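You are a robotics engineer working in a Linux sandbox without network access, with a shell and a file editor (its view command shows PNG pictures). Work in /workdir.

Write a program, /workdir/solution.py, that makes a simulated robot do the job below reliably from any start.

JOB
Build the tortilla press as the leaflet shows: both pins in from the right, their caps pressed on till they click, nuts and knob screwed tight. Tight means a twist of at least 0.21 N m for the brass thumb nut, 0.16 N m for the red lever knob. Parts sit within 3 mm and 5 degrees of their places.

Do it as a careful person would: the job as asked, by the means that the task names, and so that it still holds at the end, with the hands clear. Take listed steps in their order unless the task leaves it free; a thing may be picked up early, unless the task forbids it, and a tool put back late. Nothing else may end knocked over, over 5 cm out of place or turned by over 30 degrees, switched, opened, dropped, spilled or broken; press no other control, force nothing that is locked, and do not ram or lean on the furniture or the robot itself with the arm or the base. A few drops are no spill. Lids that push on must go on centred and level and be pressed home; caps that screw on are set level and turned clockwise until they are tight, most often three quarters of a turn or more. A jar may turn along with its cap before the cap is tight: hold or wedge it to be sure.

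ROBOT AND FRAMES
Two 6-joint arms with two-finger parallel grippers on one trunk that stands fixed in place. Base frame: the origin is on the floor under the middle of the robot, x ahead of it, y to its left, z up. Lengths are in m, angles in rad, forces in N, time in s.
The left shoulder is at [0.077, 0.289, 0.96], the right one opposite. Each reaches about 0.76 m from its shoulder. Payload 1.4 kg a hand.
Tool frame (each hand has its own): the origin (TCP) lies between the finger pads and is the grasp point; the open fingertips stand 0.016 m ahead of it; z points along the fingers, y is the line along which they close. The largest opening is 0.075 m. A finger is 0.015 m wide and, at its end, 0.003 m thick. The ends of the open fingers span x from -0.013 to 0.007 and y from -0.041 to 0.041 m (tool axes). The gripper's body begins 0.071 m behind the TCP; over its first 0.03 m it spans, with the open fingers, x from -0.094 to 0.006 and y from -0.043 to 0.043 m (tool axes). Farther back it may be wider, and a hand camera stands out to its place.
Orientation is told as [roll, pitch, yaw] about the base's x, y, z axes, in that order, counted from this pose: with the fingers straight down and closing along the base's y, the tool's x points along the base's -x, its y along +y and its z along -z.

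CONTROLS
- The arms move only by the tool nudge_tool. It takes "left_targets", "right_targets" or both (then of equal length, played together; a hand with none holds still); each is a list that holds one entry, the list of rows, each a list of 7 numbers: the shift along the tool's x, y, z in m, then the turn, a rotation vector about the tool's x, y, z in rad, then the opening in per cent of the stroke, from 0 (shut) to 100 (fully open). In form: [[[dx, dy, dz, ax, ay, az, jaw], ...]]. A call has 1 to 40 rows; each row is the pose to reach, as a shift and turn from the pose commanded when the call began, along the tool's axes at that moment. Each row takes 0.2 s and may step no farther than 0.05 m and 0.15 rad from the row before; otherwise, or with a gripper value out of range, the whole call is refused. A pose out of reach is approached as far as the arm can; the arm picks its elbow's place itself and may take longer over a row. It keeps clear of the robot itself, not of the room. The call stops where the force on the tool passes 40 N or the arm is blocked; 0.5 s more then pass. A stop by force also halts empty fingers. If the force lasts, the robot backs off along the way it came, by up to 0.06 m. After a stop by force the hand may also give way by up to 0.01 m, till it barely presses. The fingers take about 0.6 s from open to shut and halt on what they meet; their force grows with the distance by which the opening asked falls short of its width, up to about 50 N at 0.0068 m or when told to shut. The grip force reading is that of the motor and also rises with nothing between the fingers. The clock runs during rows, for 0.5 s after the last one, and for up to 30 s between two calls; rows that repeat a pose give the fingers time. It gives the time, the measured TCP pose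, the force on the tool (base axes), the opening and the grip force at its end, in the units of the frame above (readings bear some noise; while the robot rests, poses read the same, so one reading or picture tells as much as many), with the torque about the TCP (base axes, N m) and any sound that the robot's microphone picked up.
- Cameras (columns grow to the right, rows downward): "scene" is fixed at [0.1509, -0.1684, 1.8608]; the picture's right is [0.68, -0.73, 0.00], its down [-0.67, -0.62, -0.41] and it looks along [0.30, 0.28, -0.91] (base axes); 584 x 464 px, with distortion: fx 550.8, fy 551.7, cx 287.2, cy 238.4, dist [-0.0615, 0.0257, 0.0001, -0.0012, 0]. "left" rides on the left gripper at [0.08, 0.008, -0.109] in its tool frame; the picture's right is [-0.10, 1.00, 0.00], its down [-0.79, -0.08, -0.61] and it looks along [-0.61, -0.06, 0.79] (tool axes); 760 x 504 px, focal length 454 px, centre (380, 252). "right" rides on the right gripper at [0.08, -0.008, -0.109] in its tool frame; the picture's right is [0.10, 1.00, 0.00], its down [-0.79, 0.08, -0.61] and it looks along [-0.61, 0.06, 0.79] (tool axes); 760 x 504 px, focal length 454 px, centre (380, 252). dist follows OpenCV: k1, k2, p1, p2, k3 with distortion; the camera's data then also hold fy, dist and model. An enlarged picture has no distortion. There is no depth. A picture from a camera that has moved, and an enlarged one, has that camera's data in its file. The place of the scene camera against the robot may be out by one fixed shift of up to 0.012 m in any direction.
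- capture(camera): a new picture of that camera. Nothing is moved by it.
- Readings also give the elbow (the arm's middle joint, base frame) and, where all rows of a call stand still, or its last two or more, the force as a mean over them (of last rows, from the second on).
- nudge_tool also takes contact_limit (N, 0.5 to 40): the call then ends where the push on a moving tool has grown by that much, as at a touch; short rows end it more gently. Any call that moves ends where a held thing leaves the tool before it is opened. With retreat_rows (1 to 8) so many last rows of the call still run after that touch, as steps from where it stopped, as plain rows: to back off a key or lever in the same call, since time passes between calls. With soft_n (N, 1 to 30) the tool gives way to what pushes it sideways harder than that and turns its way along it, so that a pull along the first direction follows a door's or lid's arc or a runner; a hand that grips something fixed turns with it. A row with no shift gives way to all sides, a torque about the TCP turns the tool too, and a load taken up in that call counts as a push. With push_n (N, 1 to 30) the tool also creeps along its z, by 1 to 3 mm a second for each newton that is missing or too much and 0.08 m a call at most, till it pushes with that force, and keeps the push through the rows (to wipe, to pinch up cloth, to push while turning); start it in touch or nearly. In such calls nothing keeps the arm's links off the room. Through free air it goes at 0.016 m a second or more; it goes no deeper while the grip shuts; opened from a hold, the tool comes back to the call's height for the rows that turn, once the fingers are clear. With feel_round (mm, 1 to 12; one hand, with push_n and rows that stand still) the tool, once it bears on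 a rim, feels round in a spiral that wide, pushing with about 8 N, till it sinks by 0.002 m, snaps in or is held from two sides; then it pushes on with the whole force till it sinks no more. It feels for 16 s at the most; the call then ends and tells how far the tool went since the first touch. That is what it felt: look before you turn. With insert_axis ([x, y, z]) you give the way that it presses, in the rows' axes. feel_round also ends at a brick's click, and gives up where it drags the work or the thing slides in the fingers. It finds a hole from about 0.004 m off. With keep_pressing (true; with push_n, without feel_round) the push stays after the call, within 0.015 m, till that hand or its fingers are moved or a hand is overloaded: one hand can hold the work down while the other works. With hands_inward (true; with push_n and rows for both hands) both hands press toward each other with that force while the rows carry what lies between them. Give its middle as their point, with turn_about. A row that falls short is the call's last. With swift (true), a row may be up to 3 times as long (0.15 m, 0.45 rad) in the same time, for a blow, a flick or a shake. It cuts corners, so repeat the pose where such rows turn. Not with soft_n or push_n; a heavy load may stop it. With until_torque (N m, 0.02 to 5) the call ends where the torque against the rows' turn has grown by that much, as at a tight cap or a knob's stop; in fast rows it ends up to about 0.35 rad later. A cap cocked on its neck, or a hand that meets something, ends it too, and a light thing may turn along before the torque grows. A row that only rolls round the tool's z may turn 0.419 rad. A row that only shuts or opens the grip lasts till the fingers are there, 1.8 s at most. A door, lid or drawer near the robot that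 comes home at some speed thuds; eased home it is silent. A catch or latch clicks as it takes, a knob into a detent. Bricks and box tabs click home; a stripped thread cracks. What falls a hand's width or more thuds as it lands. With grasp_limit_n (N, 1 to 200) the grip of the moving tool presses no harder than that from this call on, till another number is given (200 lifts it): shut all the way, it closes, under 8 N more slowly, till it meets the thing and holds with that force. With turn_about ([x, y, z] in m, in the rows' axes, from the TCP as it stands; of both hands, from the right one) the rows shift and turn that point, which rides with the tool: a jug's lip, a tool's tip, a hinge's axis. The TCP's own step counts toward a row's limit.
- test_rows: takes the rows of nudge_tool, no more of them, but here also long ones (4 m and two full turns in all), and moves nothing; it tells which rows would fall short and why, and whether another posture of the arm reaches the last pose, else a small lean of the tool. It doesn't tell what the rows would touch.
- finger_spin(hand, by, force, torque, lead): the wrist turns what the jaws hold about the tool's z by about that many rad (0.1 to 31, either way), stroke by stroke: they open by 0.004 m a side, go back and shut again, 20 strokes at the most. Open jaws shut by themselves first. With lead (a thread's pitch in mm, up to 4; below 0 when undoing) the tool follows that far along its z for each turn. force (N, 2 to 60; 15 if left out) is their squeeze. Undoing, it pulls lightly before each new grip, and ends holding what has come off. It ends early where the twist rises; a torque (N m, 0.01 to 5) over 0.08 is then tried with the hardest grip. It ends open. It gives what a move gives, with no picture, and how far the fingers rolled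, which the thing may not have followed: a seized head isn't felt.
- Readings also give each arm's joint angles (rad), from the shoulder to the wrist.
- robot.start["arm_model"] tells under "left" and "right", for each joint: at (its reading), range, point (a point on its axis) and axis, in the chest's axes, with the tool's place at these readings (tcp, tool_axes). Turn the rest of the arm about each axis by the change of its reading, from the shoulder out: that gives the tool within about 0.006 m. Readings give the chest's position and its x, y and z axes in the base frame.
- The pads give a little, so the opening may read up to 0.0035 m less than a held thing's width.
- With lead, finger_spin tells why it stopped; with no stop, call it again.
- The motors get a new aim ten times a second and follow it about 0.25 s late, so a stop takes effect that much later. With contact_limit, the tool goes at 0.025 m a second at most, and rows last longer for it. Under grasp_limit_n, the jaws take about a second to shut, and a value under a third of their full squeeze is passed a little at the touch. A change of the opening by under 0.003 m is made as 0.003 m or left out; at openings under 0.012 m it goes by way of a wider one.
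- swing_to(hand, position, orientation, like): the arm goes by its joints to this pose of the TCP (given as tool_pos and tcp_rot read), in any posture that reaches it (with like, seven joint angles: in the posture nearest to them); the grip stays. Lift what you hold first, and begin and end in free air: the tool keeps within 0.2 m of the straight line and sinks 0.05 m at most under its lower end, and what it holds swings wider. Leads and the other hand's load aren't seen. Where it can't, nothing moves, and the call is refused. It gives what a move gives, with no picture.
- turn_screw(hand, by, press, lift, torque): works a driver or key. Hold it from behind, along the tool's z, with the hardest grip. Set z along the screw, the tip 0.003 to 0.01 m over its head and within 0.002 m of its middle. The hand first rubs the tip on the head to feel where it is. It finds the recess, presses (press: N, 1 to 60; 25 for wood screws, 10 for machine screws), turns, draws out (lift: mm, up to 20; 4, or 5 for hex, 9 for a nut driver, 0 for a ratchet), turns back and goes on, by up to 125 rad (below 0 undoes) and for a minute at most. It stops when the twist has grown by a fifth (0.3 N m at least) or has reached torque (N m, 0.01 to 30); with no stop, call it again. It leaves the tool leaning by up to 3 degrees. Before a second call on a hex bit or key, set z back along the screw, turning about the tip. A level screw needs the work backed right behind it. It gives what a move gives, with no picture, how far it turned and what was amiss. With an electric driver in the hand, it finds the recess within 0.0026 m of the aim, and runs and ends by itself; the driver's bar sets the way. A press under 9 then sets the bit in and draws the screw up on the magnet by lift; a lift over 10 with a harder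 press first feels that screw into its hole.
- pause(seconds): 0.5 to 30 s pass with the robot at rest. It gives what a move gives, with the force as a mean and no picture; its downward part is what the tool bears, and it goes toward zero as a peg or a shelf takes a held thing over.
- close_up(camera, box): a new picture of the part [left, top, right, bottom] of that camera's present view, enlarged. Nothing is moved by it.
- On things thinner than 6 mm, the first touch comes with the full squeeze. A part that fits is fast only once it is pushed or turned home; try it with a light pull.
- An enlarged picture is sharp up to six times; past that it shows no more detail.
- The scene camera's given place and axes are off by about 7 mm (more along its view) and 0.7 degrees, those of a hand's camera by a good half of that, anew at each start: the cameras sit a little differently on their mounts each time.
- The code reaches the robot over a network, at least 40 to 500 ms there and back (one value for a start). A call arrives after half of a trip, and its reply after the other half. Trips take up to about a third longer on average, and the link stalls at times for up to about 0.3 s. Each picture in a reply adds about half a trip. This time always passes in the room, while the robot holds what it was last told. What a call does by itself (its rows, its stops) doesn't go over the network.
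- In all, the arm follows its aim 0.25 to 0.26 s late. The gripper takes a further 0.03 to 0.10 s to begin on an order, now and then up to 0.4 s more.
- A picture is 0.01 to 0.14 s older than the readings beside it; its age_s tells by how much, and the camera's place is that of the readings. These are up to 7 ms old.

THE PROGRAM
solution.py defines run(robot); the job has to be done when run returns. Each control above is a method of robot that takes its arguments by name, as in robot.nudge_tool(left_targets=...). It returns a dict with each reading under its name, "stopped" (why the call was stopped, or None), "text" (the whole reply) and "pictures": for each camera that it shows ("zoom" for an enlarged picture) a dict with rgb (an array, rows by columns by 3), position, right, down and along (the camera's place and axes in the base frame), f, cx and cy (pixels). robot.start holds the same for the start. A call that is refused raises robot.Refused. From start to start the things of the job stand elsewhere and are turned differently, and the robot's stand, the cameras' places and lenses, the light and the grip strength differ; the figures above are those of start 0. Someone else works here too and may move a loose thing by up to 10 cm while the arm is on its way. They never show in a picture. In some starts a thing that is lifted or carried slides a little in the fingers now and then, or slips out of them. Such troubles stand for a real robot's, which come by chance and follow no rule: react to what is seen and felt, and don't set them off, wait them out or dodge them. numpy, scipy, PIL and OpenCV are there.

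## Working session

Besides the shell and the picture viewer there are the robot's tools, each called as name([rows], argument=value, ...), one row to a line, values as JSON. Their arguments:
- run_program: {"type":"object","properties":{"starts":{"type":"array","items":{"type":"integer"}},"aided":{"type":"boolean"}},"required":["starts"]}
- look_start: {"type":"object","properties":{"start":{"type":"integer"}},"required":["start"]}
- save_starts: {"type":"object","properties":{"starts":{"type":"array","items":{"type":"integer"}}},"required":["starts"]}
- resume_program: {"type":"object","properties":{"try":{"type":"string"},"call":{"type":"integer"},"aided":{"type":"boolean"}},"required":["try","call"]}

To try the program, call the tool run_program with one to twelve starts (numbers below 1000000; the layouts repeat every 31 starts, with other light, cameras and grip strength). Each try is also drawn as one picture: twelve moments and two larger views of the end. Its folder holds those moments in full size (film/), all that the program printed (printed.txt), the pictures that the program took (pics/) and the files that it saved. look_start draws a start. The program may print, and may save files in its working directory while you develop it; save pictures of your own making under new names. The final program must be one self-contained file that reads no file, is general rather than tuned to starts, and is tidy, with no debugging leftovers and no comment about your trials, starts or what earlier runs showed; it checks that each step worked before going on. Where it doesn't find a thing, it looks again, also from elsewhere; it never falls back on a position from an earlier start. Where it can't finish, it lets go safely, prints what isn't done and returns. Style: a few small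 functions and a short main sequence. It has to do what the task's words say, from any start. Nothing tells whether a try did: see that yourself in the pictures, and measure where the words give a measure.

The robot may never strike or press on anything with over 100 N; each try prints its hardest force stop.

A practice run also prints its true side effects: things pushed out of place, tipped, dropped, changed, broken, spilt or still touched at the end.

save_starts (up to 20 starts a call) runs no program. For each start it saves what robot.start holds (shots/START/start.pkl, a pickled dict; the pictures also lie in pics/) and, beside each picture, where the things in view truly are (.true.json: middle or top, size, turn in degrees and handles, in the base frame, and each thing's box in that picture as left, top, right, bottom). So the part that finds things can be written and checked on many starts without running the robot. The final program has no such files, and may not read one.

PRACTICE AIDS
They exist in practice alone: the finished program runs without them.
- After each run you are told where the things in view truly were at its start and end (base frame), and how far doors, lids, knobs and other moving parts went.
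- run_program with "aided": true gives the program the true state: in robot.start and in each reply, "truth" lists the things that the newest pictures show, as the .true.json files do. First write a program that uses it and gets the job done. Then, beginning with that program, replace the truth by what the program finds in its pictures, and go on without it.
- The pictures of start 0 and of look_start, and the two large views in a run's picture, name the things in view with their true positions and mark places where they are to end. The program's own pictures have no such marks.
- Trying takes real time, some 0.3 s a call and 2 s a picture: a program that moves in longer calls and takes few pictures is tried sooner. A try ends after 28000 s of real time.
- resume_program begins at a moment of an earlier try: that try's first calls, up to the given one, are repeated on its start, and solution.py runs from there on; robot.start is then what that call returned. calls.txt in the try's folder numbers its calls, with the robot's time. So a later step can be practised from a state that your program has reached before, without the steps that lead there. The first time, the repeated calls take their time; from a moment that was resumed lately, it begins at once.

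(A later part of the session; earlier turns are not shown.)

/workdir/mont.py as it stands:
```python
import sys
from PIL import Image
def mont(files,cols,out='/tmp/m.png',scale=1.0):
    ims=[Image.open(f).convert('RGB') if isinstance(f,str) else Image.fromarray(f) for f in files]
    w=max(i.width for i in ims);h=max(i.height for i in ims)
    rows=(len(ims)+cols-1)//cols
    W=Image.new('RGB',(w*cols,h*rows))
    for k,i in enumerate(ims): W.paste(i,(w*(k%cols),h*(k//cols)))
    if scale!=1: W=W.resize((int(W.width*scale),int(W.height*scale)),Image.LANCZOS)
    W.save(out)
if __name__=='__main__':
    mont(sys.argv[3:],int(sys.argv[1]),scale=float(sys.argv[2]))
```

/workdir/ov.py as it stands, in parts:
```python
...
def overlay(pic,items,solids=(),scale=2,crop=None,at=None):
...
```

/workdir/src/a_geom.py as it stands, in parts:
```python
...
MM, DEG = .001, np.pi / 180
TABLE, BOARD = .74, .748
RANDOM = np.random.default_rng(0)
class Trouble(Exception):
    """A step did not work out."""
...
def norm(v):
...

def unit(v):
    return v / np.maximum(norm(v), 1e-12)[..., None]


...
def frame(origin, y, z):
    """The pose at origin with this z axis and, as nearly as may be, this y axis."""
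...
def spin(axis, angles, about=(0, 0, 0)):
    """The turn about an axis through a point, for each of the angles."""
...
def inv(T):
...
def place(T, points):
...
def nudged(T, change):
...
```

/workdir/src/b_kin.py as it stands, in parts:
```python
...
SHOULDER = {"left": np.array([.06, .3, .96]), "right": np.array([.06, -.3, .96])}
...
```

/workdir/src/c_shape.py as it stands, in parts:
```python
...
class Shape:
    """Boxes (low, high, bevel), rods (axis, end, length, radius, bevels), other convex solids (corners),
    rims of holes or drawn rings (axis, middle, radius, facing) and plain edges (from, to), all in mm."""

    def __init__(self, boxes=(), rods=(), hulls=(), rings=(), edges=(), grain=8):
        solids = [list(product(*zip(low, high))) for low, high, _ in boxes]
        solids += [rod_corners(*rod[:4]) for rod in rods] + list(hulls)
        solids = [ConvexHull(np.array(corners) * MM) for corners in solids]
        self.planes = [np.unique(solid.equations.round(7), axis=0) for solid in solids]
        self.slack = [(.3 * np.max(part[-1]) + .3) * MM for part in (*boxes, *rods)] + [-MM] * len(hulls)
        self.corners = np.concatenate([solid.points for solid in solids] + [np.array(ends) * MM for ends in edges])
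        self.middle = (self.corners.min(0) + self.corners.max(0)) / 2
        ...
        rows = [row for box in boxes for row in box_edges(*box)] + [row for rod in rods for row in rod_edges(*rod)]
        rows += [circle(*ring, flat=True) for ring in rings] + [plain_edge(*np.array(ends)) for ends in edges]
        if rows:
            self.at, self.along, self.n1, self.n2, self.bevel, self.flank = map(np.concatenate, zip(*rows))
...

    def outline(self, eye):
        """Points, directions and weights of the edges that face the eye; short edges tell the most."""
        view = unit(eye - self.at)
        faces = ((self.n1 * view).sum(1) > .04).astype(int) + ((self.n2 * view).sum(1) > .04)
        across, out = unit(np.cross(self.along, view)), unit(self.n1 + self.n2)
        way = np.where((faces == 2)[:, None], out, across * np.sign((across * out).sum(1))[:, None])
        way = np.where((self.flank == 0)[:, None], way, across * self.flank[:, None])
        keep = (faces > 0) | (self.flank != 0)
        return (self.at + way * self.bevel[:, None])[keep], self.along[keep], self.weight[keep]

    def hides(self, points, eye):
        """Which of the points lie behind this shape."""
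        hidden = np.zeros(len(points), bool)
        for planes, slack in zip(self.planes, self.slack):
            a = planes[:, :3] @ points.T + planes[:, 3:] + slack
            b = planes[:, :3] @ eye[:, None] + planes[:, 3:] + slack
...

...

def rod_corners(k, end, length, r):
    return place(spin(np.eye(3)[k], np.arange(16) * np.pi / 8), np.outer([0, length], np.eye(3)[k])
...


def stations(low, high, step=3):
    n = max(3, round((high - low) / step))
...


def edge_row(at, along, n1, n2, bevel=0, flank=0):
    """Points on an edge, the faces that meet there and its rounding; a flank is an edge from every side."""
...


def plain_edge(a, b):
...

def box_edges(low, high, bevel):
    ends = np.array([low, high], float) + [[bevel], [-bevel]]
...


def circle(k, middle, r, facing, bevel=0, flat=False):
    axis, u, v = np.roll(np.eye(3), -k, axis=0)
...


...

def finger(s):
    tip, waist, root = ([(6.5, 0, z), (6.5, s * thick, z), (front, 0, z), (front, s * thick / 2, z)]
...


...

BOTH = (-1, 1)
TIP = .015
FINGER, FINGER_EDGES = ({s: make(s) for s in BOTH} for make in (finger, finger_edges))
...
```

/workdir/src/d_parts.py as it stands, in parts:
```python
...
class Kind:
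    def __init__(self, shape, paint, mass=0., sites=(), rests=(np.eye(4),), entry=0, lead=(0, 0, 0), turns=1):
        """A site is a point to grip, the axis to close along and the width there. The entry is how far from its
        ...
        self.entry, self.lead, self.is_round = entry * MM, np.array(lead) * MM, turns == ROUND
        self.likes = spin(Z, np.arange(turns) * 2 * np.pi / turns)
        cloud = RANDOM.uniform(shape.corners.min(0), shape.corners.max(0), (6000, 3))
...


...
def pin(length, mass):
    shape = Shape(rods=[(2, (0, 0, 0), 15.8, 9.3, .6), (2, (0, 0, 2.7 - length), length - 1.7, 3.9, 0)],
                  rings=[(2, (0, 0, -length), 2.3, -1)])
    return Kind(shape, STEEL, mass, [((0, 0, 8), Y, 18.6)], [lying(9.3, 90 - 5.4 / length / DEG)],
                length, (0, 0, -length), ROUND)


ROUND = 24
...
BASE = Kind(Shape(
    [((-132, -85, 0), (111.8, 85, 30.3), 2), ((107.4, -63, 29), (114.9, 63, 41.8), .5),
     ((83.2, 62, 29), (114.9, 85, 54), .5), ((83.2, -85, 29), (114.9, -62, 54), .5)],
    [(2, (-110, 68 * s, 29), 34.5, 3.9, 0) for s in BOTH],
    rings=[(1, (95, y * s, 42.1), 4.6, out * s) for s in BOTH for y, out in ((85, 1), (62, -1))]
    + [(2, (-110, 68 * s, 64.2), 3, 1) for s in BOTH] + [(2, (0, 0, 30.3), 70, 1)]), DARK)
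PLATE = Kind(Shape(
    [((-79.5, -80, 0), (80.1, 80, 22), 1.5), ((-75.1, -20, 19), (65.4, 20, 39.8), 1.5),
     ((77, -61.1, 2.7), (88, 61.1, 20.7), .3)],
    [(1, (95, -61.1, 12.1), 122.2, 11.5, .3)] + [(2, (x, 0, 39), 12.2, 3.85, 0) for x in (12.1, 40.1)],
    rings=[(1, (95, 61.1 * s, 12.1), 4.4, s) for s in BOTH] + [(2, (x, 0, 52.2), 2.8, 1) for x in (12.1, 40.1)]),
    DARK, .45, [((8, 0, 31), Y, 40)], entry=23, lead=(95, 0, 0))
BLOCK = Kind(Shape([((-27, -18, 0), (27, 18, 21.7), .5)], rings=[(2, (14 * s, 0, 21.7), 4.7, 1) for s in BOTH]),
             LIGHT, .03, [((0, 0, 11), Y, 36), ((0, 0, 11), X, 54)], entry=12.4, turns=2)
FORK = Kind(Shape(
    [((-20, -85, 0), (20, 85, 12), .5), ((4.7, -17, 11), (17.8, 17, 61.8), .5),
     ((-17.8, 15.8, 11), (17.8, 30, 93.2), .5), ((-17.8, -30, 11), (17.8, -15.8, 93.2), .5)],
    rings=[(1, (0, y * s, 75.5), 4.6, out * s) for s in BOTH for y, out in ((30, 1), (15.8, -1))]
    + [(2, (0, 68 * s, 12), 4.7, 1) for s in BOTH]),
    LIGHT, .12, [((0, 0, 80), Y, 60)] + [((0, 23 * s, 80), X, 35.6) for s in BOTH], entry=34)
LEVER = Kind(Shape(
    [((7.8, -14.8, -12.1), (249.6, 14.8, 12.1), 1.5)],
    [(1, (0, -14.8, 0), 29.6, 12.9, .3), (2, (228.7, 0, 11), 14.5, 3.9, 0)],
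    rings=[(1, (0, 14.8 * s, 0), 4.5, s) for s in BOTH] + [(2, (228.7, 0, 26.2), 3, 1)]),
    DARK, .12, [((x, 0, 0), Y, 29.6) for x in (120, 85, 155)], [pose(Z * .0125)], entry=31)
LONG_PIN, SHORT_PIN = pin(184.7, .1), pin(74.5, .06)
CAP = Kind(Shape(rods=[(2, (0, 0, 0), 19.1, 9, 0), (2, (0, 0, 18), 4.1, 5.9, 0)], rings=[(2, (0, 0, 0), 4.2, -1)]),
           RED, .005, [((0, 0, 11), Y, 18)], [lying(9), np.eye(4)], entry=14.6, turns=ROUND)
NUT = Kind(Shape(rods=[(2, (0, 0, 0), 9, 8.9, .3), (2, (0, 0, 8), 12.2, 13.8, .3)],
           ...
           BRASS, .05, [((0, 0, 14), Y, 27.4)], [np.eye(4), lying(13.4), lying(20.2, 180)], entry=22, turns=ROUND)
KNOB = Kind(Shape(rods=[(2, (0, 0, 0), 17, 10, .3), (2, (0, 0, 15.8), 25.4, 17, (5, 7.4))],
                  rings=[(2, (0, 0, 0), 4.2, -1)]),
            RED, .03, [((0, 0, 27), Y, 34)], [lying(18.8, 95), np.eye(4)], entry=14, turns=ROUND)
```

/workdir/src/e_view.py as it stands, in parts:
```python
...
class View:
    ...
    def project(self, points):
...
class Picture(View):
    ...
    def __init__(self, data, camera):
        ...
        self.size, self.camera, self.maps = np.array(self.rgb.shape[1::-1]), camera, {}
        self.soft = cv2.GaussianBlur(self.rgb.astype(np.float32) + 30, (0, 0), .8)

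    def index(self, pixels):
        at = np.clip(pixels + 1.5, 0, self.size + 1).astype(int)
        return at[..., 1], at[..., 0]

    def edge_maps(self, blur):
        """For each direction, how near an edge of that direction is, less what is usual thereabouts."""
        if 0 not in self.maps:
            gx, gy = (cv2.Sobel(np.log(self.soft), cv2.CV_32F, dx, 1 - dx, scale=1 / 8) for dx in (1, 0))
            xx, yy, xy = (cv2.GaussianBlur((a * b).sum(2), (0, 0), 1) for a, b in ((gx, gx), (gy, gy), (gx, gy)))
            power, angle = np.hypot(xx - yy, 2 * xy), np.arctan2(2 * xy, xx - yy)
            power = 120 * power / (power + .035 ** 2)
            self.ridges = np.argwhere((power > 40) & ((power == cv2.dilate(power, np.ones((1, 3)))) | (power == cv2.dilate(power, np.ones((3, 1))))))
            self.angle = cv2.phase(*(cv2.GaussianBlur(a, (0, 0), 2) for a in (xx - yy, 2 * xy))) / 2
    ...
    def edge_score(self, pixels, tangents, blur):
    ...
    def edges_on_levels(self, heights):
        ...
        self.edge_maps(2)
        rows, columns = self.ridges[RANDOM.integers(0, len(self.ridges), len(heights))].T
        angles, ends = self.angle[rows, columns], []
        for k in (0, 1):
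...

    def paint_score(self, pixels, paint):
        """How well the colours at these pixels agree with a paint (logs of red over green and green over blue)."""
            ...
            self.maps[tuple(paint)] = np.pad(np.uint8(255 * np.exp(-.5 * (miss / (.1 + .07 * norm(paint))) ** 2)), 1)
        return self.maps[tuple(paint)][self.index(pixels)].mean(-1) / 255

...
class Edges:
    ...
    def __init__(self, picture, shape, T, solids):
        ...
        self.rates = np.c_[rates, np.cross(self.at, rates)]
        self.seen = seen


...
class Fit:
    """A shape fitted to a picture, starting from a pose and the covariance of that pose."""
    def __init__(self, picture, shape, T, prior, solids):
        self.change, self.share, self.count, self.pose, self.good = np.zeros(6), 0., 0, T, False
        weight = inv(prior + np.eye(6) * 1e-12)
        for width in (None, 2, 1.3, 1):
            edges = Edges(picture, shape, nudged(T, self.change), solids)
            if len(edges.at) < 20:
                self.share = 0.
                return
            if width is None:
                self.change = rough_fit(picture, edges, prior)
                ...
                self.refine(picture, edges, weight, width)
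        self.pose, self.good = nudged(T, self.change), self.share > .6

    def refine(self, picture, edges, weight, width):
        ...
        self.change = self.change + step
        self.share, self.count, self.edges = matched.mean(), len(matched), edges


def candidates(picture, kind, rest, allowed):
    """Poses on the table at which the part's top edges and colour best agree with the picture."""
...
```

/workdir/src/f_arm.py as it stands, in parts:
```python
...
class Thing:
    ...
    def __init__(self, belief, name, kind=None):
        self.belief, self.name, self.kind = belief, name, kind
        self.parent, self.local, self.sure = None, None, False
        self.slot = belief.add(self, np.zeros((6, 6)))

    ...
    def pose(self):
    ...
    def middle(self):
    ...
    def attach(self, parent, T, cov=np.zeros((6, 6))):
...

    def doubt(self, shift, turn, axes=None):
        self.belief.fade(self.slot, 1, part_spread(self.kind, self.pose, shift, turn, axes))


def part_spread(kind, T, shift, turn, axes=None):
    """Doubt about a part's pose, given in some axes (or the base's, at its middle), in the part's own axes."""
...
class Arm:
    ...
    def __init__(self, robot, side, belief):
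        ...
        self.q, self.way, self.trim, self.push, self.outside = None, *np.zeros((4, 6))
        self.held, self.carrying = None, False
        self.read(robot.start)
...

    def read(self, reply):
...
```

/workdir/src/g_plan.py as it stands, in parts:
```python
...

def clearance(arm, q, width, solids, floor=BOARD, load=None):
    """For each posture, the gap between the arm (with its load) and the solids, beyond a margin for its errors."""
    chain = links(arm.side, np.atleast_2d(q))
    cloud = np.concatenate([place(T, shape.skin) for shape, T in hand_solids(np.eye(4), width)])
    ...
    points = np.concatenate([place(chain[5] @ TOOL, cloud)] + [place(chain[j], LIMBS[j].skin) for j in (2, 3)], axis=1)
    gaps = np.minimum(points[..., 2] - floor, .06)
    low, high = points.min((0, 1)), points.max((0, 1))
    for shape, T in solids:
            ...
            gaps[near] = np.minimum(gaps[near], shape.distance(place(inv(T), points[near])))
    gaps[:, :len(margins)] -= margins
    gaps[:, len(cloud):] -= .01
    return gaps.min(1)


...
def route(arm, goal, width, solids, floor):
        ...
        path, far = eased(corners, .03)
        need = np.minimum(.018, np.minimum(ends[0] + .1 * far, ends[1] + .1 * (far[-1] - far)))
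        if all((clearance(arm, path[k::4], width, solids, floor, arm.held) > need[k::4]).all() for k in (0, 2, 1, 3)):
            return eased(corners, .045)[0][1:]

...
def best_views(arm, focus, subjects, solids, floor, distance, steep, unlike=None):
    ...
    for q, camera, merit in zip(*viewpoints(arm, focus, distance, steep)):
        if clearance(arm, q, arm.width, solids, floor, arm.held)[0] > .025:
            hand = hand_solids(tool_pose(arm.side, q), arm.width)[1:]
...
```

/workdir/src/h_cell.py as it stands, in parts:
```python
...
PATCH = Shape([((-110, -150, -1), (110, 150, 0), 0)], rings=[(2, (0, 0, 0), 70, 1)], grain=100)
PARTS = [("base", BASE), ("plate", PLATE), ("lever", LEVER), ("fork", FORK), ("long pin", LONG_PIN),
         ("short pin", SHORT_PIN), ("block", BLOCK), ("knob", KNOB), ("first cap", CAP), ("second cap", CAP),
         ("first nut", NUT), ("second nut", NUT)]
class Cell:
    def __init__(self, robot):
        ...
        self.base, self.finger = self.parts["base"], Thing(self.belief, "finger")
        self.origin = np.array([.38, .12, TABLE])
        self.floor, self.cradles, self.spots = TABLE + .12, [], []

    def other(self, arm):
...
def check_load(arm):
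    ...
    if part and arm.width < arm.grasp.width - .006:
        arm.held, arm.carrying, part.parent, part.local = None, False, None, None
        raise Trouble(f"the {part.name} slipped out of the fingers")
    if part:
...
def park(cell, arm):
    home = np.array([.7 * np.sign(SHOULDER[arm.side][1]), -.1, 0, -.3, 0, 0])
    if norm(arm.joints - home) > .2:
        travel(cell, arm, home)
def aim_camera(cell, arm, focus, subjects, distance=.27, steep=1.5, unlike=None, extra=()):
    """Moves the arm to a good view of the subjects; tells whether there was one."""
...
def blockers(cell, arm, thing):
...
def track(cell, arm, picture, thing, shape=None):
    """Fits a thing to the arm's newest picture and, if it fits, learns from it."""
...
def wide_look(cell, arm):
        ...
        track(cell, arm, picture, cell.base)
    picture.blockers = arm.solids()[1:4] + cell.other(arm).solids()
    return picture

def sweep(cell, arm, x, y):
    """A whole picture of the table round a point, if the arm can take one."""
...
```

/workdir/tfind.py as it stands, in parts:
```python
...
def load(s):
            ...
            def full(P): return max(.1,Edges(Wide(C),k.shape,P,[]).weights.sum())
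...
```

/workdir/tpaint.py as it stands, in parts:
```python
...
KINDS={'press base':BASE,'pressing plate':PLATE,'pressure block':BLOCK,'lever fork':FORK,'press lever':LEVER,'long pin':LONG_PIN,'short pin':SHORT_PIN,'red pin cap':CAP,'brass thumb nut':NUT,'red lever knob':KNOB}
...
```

View /tmp/m.png

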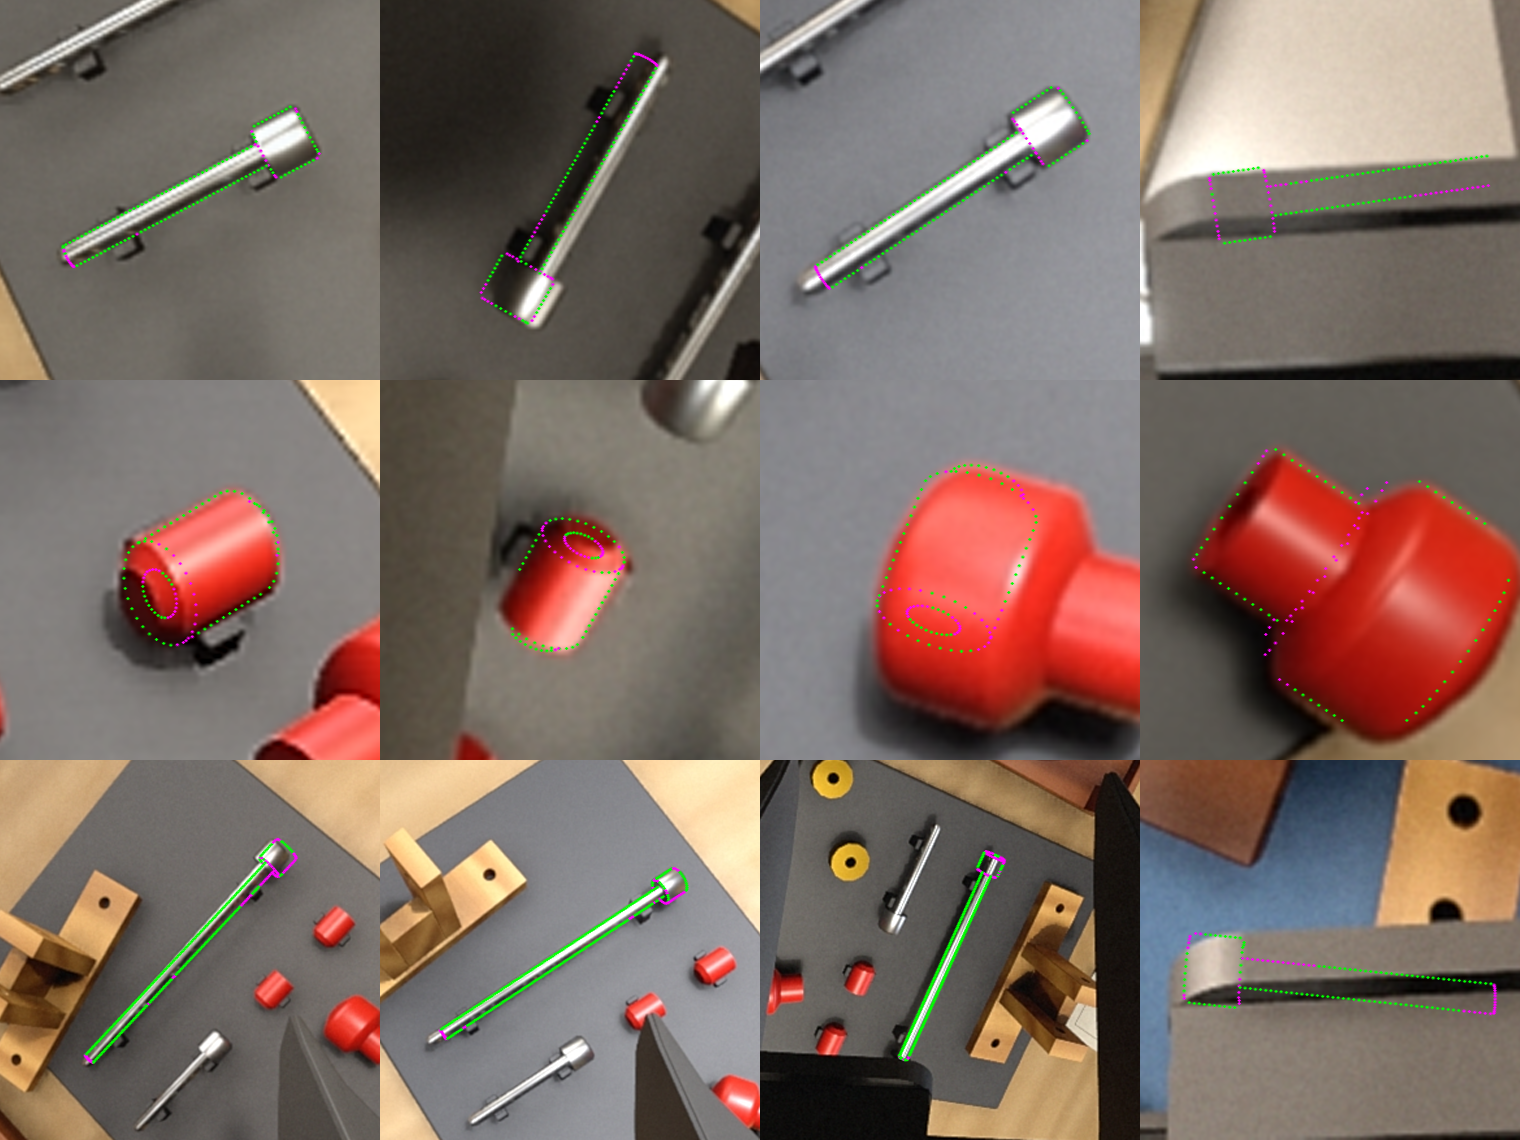

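```bash
cd /workdir && cat > /tmp/p.py <<'E'
s=open('src/c_shape.py').read()
s=s.replace('''    """Boxes (low, high, bevel), rods (axis, end, length, radius, bevels), other convex solids (corners),
    rims of holes or drawn rings (axis, middle, radius, facing) and plain edges (from, to), all in mm."""''',
'''    """Boxes (low, high, bevel), rods (axis, end, lengths, radii, bevel), other convex solids (corners),
    rims of holes or drawn rings (axis, middle, radius, facing) and plain edges (from, to), all in mm."""''')
s=s.replace("(.3 * np.max(part[-1]) + .3)","(.3 * part[-1] + .3)")
s=s.replace('''        rows += [circle(*ring, flat=True) for ring in rings] + [plain_edge(*np.array(ends)) for ends in edges]
''','''        rows += [circle(k, middle, r, [facing, 0], [facing, 0]) for k, middle, r, facing in rings]
        rows += [flank(*np.array(ends), 0, 0, 1) for ends in edges]
''')
i=s.index('    def outline(');j=s.index('    def hides(')
s=s[:i]+'''    def outline(self, eye):
        """Points, directions and weights of the edges that show to the eye; short edges tell the most."""
        view = unit(eye - self.at)
        faces = (dot(self.n1, view) > .04).astype(int) + (dot(self.n2, view) > .04)
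        across, out = unit(np.cross(self.along, view)), unit(self.n1 + self.n2)
        way = np.where(faces == 2, out, across * np.sign(dot(across, out)))
        keep = (faces == 1) | (faces == 2) & (abs(dot(self.n1, self.n2) - .75) > .249)
        toward, (slope, rest) = np.cross(across, self.along), np.split(self.n1[:, :2], 2, axis=1)
        share = -slope * dot(self.along, view) / (dot(toward, view) + 1e-9)
        rim = slope * self.along + share * toward + np.sqrt(abs(rest ** 2 - share ** 2)) * self.flank * across
        keep = np.where(self.flank, abs(share) < rest, keep)[:, 0]
        at, along = self.at + np.where(self.flank, rim, way) * self.bevel, np.where(self.flank, np.cross(rim, view), self.along)
        return at[keep], along[keep], self.weight[keep]

'''+s[j:]
i=s.index('def rod_corners(');j=s.index('def stations(')
s=s[:i]+'''def rod_corners(k, end, lengths, radii):
    profile = np.outer(np.r_[0, lengths], np.eye(3)[k]) + np.outer(radii, np.eye(3)[k - 1])
    return place(spin(np.eye(3)[k], np.arange(16) * np.pi / 8), profile).reshape(-1, 3) + end


'''+s[j:]
i=s.index('def edge_row(');j=s.index('def box_edges(')
s=s[:i]+'''def edge_row(at, along, n1, n2, bevel, side=0):
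    """Points on the axis of an edge's rounding, and the faces that meet there."""
    vectors = [np.broadcast_to(v, at.shape) for v in (along, n1, n2)]
    return [at * MM, *vectors, np.ones((len(at), 1)) * bevel * MM, np.full((len(at), 1), side)]


def flank(a, b, first, last, side):
    """One side of the outline of a cone between two points, with its first and last radius."""
    slope, rest = normal = unit(np.array([first - last, norm(b - a)]))
    shares = stations(0, norm(b - a) / rest, 1.5)[:, None] * rest / norm(b - a)
    radii = (first + (last - first) * shares) / rest
    return edge_row(a + (b - a) * shares - unit(b - a) * slope * radii, unit(b - a), [*normal, 0], X, radii, side)


'''+s[j:]
i=s.index('def circle(');j=s.index('def finger(s)')
s=s[:i]+'''def circle(k, middle, r, first, second, bevel=0):
    """A round edge between two faces, whose normals are given along the axis and away from it."""
    axis, u, v = np.roll(np.eye(3), -k, axis=0)
    angles = stations(0, 2 * np.pi, min(3 / r, .2))
    radial = np.outer(np.cos(angles), u) + np.outer(np.sin(angles), v)
    n1, n2 = (along * axis + away * radial for along, away in (first, second))
    return edge_row(middle + radial * r - (n1 + n2) / (1 + dot(n1, n2)) * bevel, np.cross(axis, radial), n1, n2, bevel)


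def rod_edges(k, end, lengths, radii, bevel):
    lengths, radii = np.broadcast_arrays(np.r_[0, lengths], radii)
    middles = end + np.outer(lengths, np.eye(3)[k])
    normals = unit(np.r_[[[-1, 0]], np.c_[-np.diff(radii), np.diff(lengths)], [[1, 0]]])
    return ([circle(k, *corner, bevel) for corner in zip(middles, radii, normals, normals[1:])]
            + [flank(*cone, side) for cone in zip(middles, middles[1:], radii, radii[1:]) for side in BOTH])


'''+s[j:]
s=s.replace("BOTH = (-1, 1)\n","")
open('src/c_shape.py','w').write(s)
s=open('src/a_geom.py').read()
s=s.replace("TABLE, BOARD =","BOTH = (-1, 1)\nTABLE, BOARD =")
s=s.replace("def unit(v):",'''def dot(a, b):
    return (a * b).sum(-1, keepdims=True)


def unit(v):''')
open('src/a_geom.py','w').write(s)
s=open('src/d_parts.py').read()
s=s.replace('''(2, (0, 0, 2.7 - length), length - 1.7, 3.9, 0)],
                  rings=[(2, (0, 0, -length), 2.3, -1)])''','''(2, (0, 0, -length), (4, length + 1), (2.3, 3.9, 3.9), 0)])''')
s=s.replace("rods=[(2, (0, 0, 0), 19.1, 9, 0), (2, (0, 0, 18), 4.1, 5.9, 0)]","rods=[(2, (0, 0, 0), (19.1, 22.1), (9, 9, 5.9), 0)]")
s=s.replace("(2, (0, 0, 15.8), 25.4, 17, (5, 7.4))]","(2, (0, 0, 15), (6, 20, 26), (10, 17, 17, 11), 0)]")
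open('src/d_parts.py','w').write(s)
E
python /tmp/p.py && cat > /tmp/v.py <<'E'
import sys; sys.path.insert(0,'/workdir')
from tfind import *
from ov import overlay
from mont import mont
ims=[]
for s,name,ip in [(3,'short pin',6),(9,'short pin',6),(2,'red pin cap',5),(11,'red pin cap',6),(9,'red lever knob',5),(14,'red lever knob',5),(2,'red lever knob',5),(0,'red lever knob',6)]:
    things,pics=load(s);k=KINDS[name];P=[P for n,P in things if n==name][0];pic=pics[ip]
    f=Fit(pic,k.shape,P,part_spread(k,P,[6,6,3],3),pic.blockers);print(f.share,f.change*1000)
    ims.append(overlay(pics[ip],[(k.shape,f.pose)],pics[ip].blockers,3 if k is SHORT_PIN else 5,190))
mont(ims,4)
E
python /tmp/v.py
```

```text
0.7836262012102718 [  1.6227   1.6557  -2.1582 -10.6314 -63.7051   0.    ]
0.7654304819064905 [  0.7501   6.9376  -4.746  -38.6369 -36.8443   0.    ]
0.7969391224547306 [ -0.3632  -1.111   -2.2616  -7.0795 -11.1578  -0.    ]
0.8137283124488529 [ 0.8649 -1.5291  2.0477  9.2721 13.577  -0.    ]
0.7392151107315296 [ -6.1684  -3.7877   7.9958 -38.9629   0.0647  -0.    ]
0.7461396477958577 [ -3.8351   4.1291  -1.5967  -1.0923 -17.6792  -0.    ]
0.7815263250582564 [ -3.5429   0.2272  -0.2269   4.8508 -54.9813   0.    ]
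0.7813400382506123 [  5.2605  -5.1733   5.1112   8.7679 -84.5406  -0.    ]
```

View /tmp/m.png

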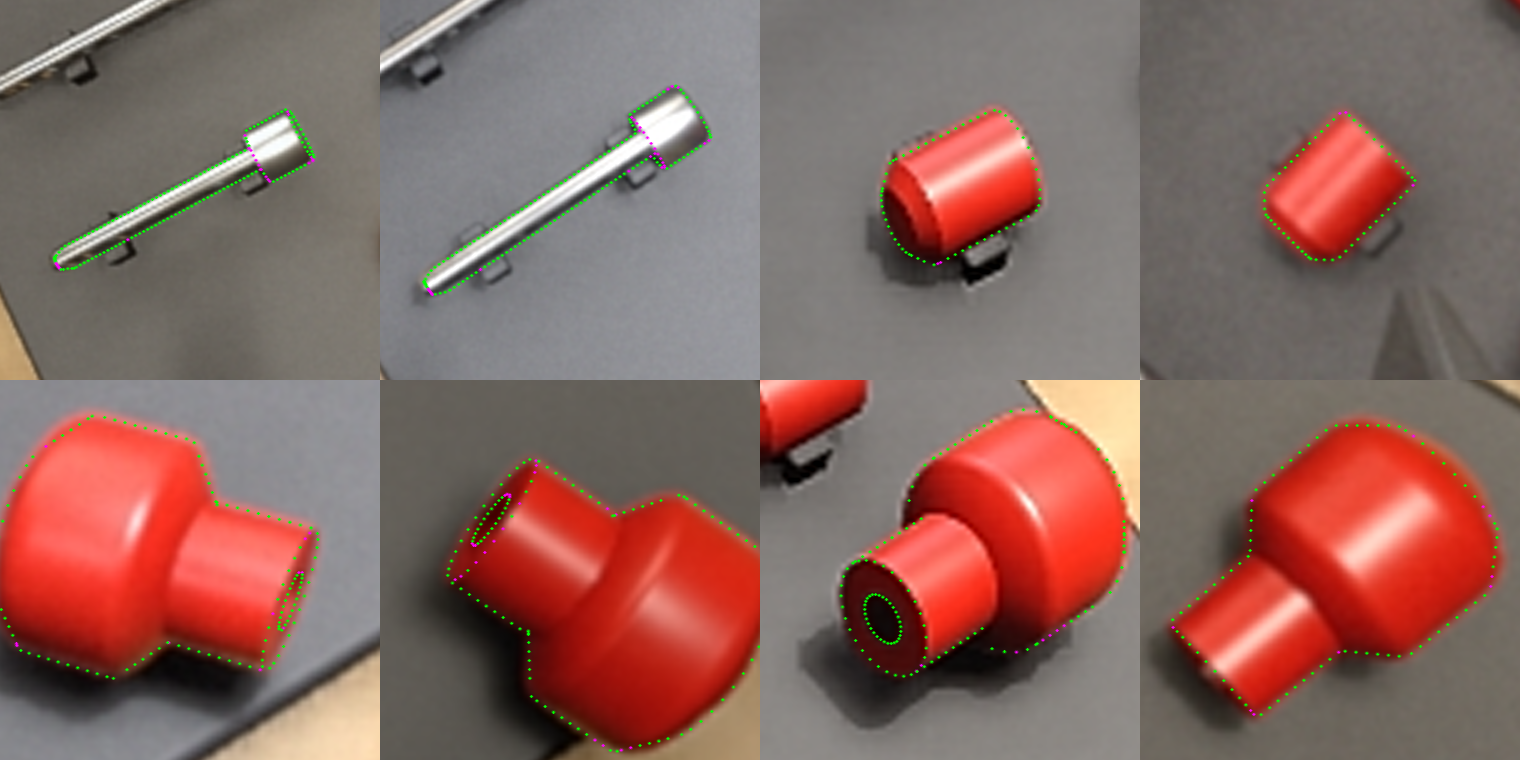

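```bash
cd /workdir && cat > /tmp/p.py <<'E'
s=open('src/e_view.py').read()
s=s.replace('''        self.soft = cv2.GaussianBlur(self.rgb.astype(np.float32) + 30, (0, 0), .8)
''','''        self.soft = cv2.GaussianBlur(self.rgb.astype(np.float32) + 30, (0, 0), .8)
        self.free, self.blockers = np.ones(self.size[::-1] + 2, np.uint8), []

    def blank(self, solids, margin):
        """Strikes out the places where these solids show, so that nothing else is found there."""
        self.blockers += solids
        for shape, T in solids:
            for corners in shape.solids:
                points = place(inv(self.camera) @ T, corners)
                if points[:, 2].min() > .01:
                    rim = cv2.convexHull(np.int32(self.project(points) + 1.5))
                    cv2.fillConvexPoly(self.free, rim, 0)
                    cv2.polylines(self.free, [rim], True, 0, margin)
''')
s=s.replace('''        return self.maps[tuple(paint)][self.index(pixels)].mean(-1) / 255''','''        return (self.maps[tuple(paint)] * self.free)[self.index(pixels)].mean(-1) / 255''')
s=s.replace('''        rows, columns = self.ridges[RANDOM.integers(0, len(self.ridges), len(heights))].T
''','''        ridges = self.ridges[self.free[self.index(self.ridges[:, ::-1])] > 0]
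        rows, columns = ridges[RANDOM.integers(0, len(ridges), len(heights))].T
''')
s=s.replace('''        self.change, self.share, self.count, self.pose, self.good = np.zeros(6), 0., 0, T, False
''','''        self.change, self.share, self.merit, self.pose, self.good = np.zeros(6), 0., 0., T, False
''')
s=s.replace('''            if len(edges.at) < 20:
                self.share = 0.
                return
''','''            self.count = len(edges.at)
            if self.count < 20:
                return
''')
s=s.replace('''        self.pose, self.good = nudged(T, self.change), self.share > .6
''','''        self.scores = picture.edge_score(edges.pixels, edges.tangents, 2)
        self.pose, self.edges, self.merit = nudged(T, self.change), edges, np.average(self.scores, weights=edges.weights)
        self.good = self.share > .55 and self.merit > .33
''')
s=s.replace("        self.share, self.count, self.edges = matched.mean(), len(matched), edges\n","        self.share = matched.mean()\n")
s=s.replace('''        self.seen = seen
''','''        self.seen, self.shown = seen, self.weights.sum() / weights[~shape.hides(at, place(inv(T), eye))].sum().clip(.1)
''')
open('src/e_view.py','w').write(s)
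s=open('src/c_shape.py').read()
s=s.replace('''        self.planes = [''','''        self.solids = [solid.points for solid in solids]
        self.planes = [''')
s=s.replace("np.concatenate([solid.points for solid in solids] + [","np.concatenate(self.solids + [")
open('src/c_shape.py','w').write(s)

s=open('src/g_plan.py').read()
s=s.replace('''def clearance(arm, q, width, solids, floor=BOARD, load=None):
    """For each posture, the gap between the arm (with its load) and the solids, beyond a margin for its errors."""
''','''def clearance(arm, q, width, solids, floor=BOARD, load=None):
    """For each posture, how far the arm with its load stays from the solids and from the floor, beyond its errors."""
''')
s=s.replace("    gaps = np.minimum(points[..., 2] - floor, .06)\n","    gaps, heights = np.full(points.shape[:2], .06), points[..., 2] - floor\n")
s=s.replace('''    gaps[:, :len(margins)] -= margins
    gaps[:, len(cloud):] -= .01
    return gaps.min(1)
''','''    margins = np.r_[margins, np.zeros(len(cloud) - len(margins)), np.full(points.shape[1] - len(cloud), .01)]
    return (np.array([gaps, heights]) - margins).min(2).T
''')
s=s.replace("        need = np.minimum(.018, np.minimum(ends[0] + .1 * far, ends[1] + .1 * (far[-1] - far)))\n",
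"        need = np.minimum(ends[0] + np.outer(far, [.1, .35]), ends[1] + np.outer(far[-1] - far, [.1, .35])).clip(max=[.018, .07])\n")
s=s.replace("if clearance(arm, q, arm.width, solids, floor, arm.held)[0] > .025:","if (clearance(arm, q, arm.width, solids, floor, arm.held) > [.025, .06]).all():")
open('src/g_plan.py','w').write(s)

s=open('src/h_cell.py').read()
s=s.replace("TABLE + .12, [], []","BOARD + .07, [], []")
s=s.replace("    picture.blockers = arm.solids()[1:4] + cell.other(arm).solids()\n","    picture.blank(arm.solids()[1:4], 20)\n    picture.blank(cell.other(arm).solids(), 1)\n")
open('src/h_cell.py','w').write(s)
E
python /tmp/p.py
cat > src/i_find.py <<'E'

# ---------------------------------------------------------------- finding the parts

def strike_out(picture, part):
    kind = part.kind
    fit = Fit(picture, kind.shape, part.pose, part_spread(kind, part.pose, 5, 2), picture.blockers)
    picture.blank([(kind.shape, fit.pose if fit.good else part.pose)], 1)


def sightings(picture, kind, allowed):
    """Poses at which a picture may show a part, each with a rating."""
    for rest in kind.rests:
        for T in candidates(picture, kind, rest, allowed):
            tilt = 5 if kind in (BLOCK, LEVER, KNOB, PLATE) else 2
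            fit = Fit(picture, kind.shape, T, part_spread(kind, T, [4, 4, 4], [tilt, tilt, 2]), picture.blockers)
            if fit.merit:
                paint = picture.paint_score(picture.project(place(fit.edges.seen, kind.core)), kind.paint)
                yield (fit.merit + .25 * paint) * min(1, fit.edges.shown / .8) ** .5, fit.pose


def search(cell, pictures, parts):
    """Looks for parts in whole pictures, the largest first, and tells whether it found them all."""
    for picture, part in product(pictures, cell.parts.values()):
        if part.local is not None:
            strike_out(picture, part)
    for part in parts:
        def allowed(xy):
            free = (xy[:, 0] > .17) & (xy[:, 0] < cell.origin[0] + .19) & (abs(xy[:, 1] - cell.origin[1]) < .62)
            return free & np.all([norm(xy - wrong[:2]) > .025 for wrong in part.not_at], axis=0)

        found = [sighting for picture in pictures for sighting in sightings(picture, part.kind, allowed)]
        rating, T = max(found, key=lambda sighting: sighting[0], default=(0, None))
        if rating > .62:
            part.attach(None, T, part_spread(part.kind, T, 7, [5, 5, 4]))
            part.sure = False
            for picture in pictures:
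                strike_out(picture, part)
    return all(part.local is not None for part in parts)


def hunt(cell, part, near):
    """Looks for a part round a point, then all over the table, with either hand."""
    grid = [cell.origin[:2] + offset for offset in product((-.12, .05), np.arange(-.45, .5, .15))]
    for spot in [near[:2], near[:2]] + sorted(grid, key=lambda spot: norm(spot - near[:2])):
        spot = spot + RANDOM.uniform(-.03, .03, 2)
        arm = min(cell.arms, key=lambda arm: norm(spot - SHOULDER[arm.side][:2]) + 9 * bool(arm.held))
        park(cell, cell.other(arm))
        if search(cell, sweep(cell, arm, *spot), [part]):
            return
    raise Trouble(f"the {part.name} was not found")


def survey(cell):
    """Finds the base, then the parts to its left and right."""
    parts = list(cell.parts.values())
    for arm in cell.arms[::-1]:
        park(cell, arm)
    hunt(cell, cell.base, np.array([.47, .12]))
    T = frame([*cell.base.pose[:2, 3], TABLE], cell.base.pose[:3, 1], Z)
    cell.base.attach(None, T, part_spread(BASE, T, [15, 15, .3], [.4, .4, 3]))
    cell.origin = np.r_[cell.base.middle[:2], TABLE]
    for arm, side, wanted in zip(cell.arms, (1, -1), (parts[1:4], parts[4:])):
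        park(cell, cell.other(arm))
        offsets = [(0, 0), (-.1, .25), (.06, .27)] + [(0, .38)] * (side > 0)
        pictures = [picture for x, y in offsets for picture in sweep(cell, arm, *cell.origin[:2] + [x, side * y])]
        search(cell, pictures, wanted)
        for part in wanted:
            part.last = cell.origin + side * .27 * Y if part.local is None else part.middle
    cell.floor = BOARD


def turned_round(part):
    """The part's pose had it lain the other way round."""
    return spin(Z, np.pi, part.middle) @ part.pose


def way_round(cell, arm, picture, part):
    """How much better a picture shows the part as believed than the other way round, by the edges that differ."""
    kind, solids = part.kind, blockers(cell, arm, part)
    fits = [Fit(picture, kind.shape, T, part_spread(kind, T, 1.5, 2), solids) for T in (part.pose, turned_round(part))]
    if not all(fit.merit for fit in fits):
        return 0
    apart = norm(fits[0].edges.pixels[:, None] - fits[1].edges.pixels) / fits[0].edges.scale.mean()
    differing = [apart.min(1) > .0016, apart.min(0) > .0016]
    return np.subtract(*[((fit.scores - .3) * fit.edges.weights)[own].sum() for fit, own in zip(fits, differing)])


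def watcher_for(cell, point):
    return min((arm for arm in cell.arms if not arm.held), key=lambda arm: norm(point - SHOULDER[arm.side]))


def inspect(cell, part):
    """Looks closely at a part from several sides; tells whether it is where it was believed to be."""
    arm, eye, hits, evidence = watcher_for(cell, part.middle), None, 0, 0
    park(cell, cell.other(arm))
    for _ in range(4):
        distance = .17 + 1.2 * part.kind.shape.radius
        if aim_camera(cell, arm, part.middle, [(part.kind.shape, part.pose)], distance, 1, eye):
            eye, picture = arm.camera.pose[:3, 3], arm.picture()
            track(cell, arm, picture, cell.base)
            if part.kind.two_ways and not part.sure:
                evidence += way_round(cell, arm, picture, part)
                if evidence < 0:
                    evidence = -evidence
                    part.attach(None, turned_round(part), part_spread(part.kind, turned_round(part), 4, 4))
            hits += track(cell, arm, picture, part).good
        if hits >= 2 and (part.sure or not part.kind.two_ways or evidence > 1):
            break
    part.sure = hits >= 2
    return part.sure


def locate(cell, part):
    """Makes sure of where a part lies, and finds it again if it has been moved or dropped."""
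    for _ in range(4):
        if part.local is None:
            hunt(cell, part, part.last)
        known = part.sure
        if inspect(cell, part):
            return
        part.not_at = part.not_at + [part.middle] if not known else []
        part.lose()
    raise Trouble(f"the {part.name} could not be made out")
E
python - <<'E'
s=open('/workdir/src/f_arm.py').read()
s=s.replace("self.parent, self.local, self.sure = None, None, False\n","self.parent, self.local, self.sure, self.last, self.not_at = None, None, False, None, []\n")
s=s.replace('''    def doubt(''','''    def lose(self):
        self.last, self.parent, self.local, self.sure = self.middle, None, None, False

    def doubt(''')
s=s.replace("self.held, self.carrying = None, False","self.held, self.grasp, self.carrying = None, None, False")
open('/workdir/src/f_arm.py','w').write(s)
s=open('/workdir/src/h_cell.py').read()
s=s.replace('''        arm.held, arm.carrying, part.parent, part.local = None, False, None, None
''','''        arm.held, arm.carrying = None, False
        part.lose()
''')
s=s.replace('''("lever", LEVER), ("fork", FORK), ("long pin", LONG_PIN),
         ("short pin", SHORT_PIN), ("block", BLOCK), ("knob", KNOB)''','''("lever", LEVER), ("block", BLOCK), ("fork", FORK),
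         ("long pin", LONG_PIN), ("short pin", SHORT_PIN), ("knob", KNOB)''')
s=s.replace("self.origin = np.array([.38, .12, TABLE])","self.origin = np.array([.42, .12, TABLE])")
s=s.replace('''    if norm(arm.joints - home) > .2:''','''    if norm(arm.joints - home) > .2 and not arm.held:''')
open('/workdir/src/h_cell.py','w').write(s)
s=open('/workdir/src/d_parts.py').read()
s=s.replace('''        self.likes = spin(''','''        self.two_ways = two_ways
        self.likes = spin(''')
s=s.replace("lead=(0, 0, 0), turns=1):","lead=(0, 0, 0), turns=1,\n                 two_ways=False):")
s=s.replace("length, (0, 0, -length), ROUND)","length, (0, 0, -length), ROUND, True)")
s=s.replace("for s in BOTH], entry=34)","for s in BOTH], entry=34, two_ways=True)")
s=s.replace("[pose(Z * .0125)], entry=31)","[pose(Z * .0125)], entry=31, two_ways=True)")
s=s.replace("entry=14.6, turns=ROUND)","entry=14.6, turns=ROUND, two_ways=True)")
open('/workdir/src/d_parts.py','w').write(s)
E
```

```text
(no output)
```

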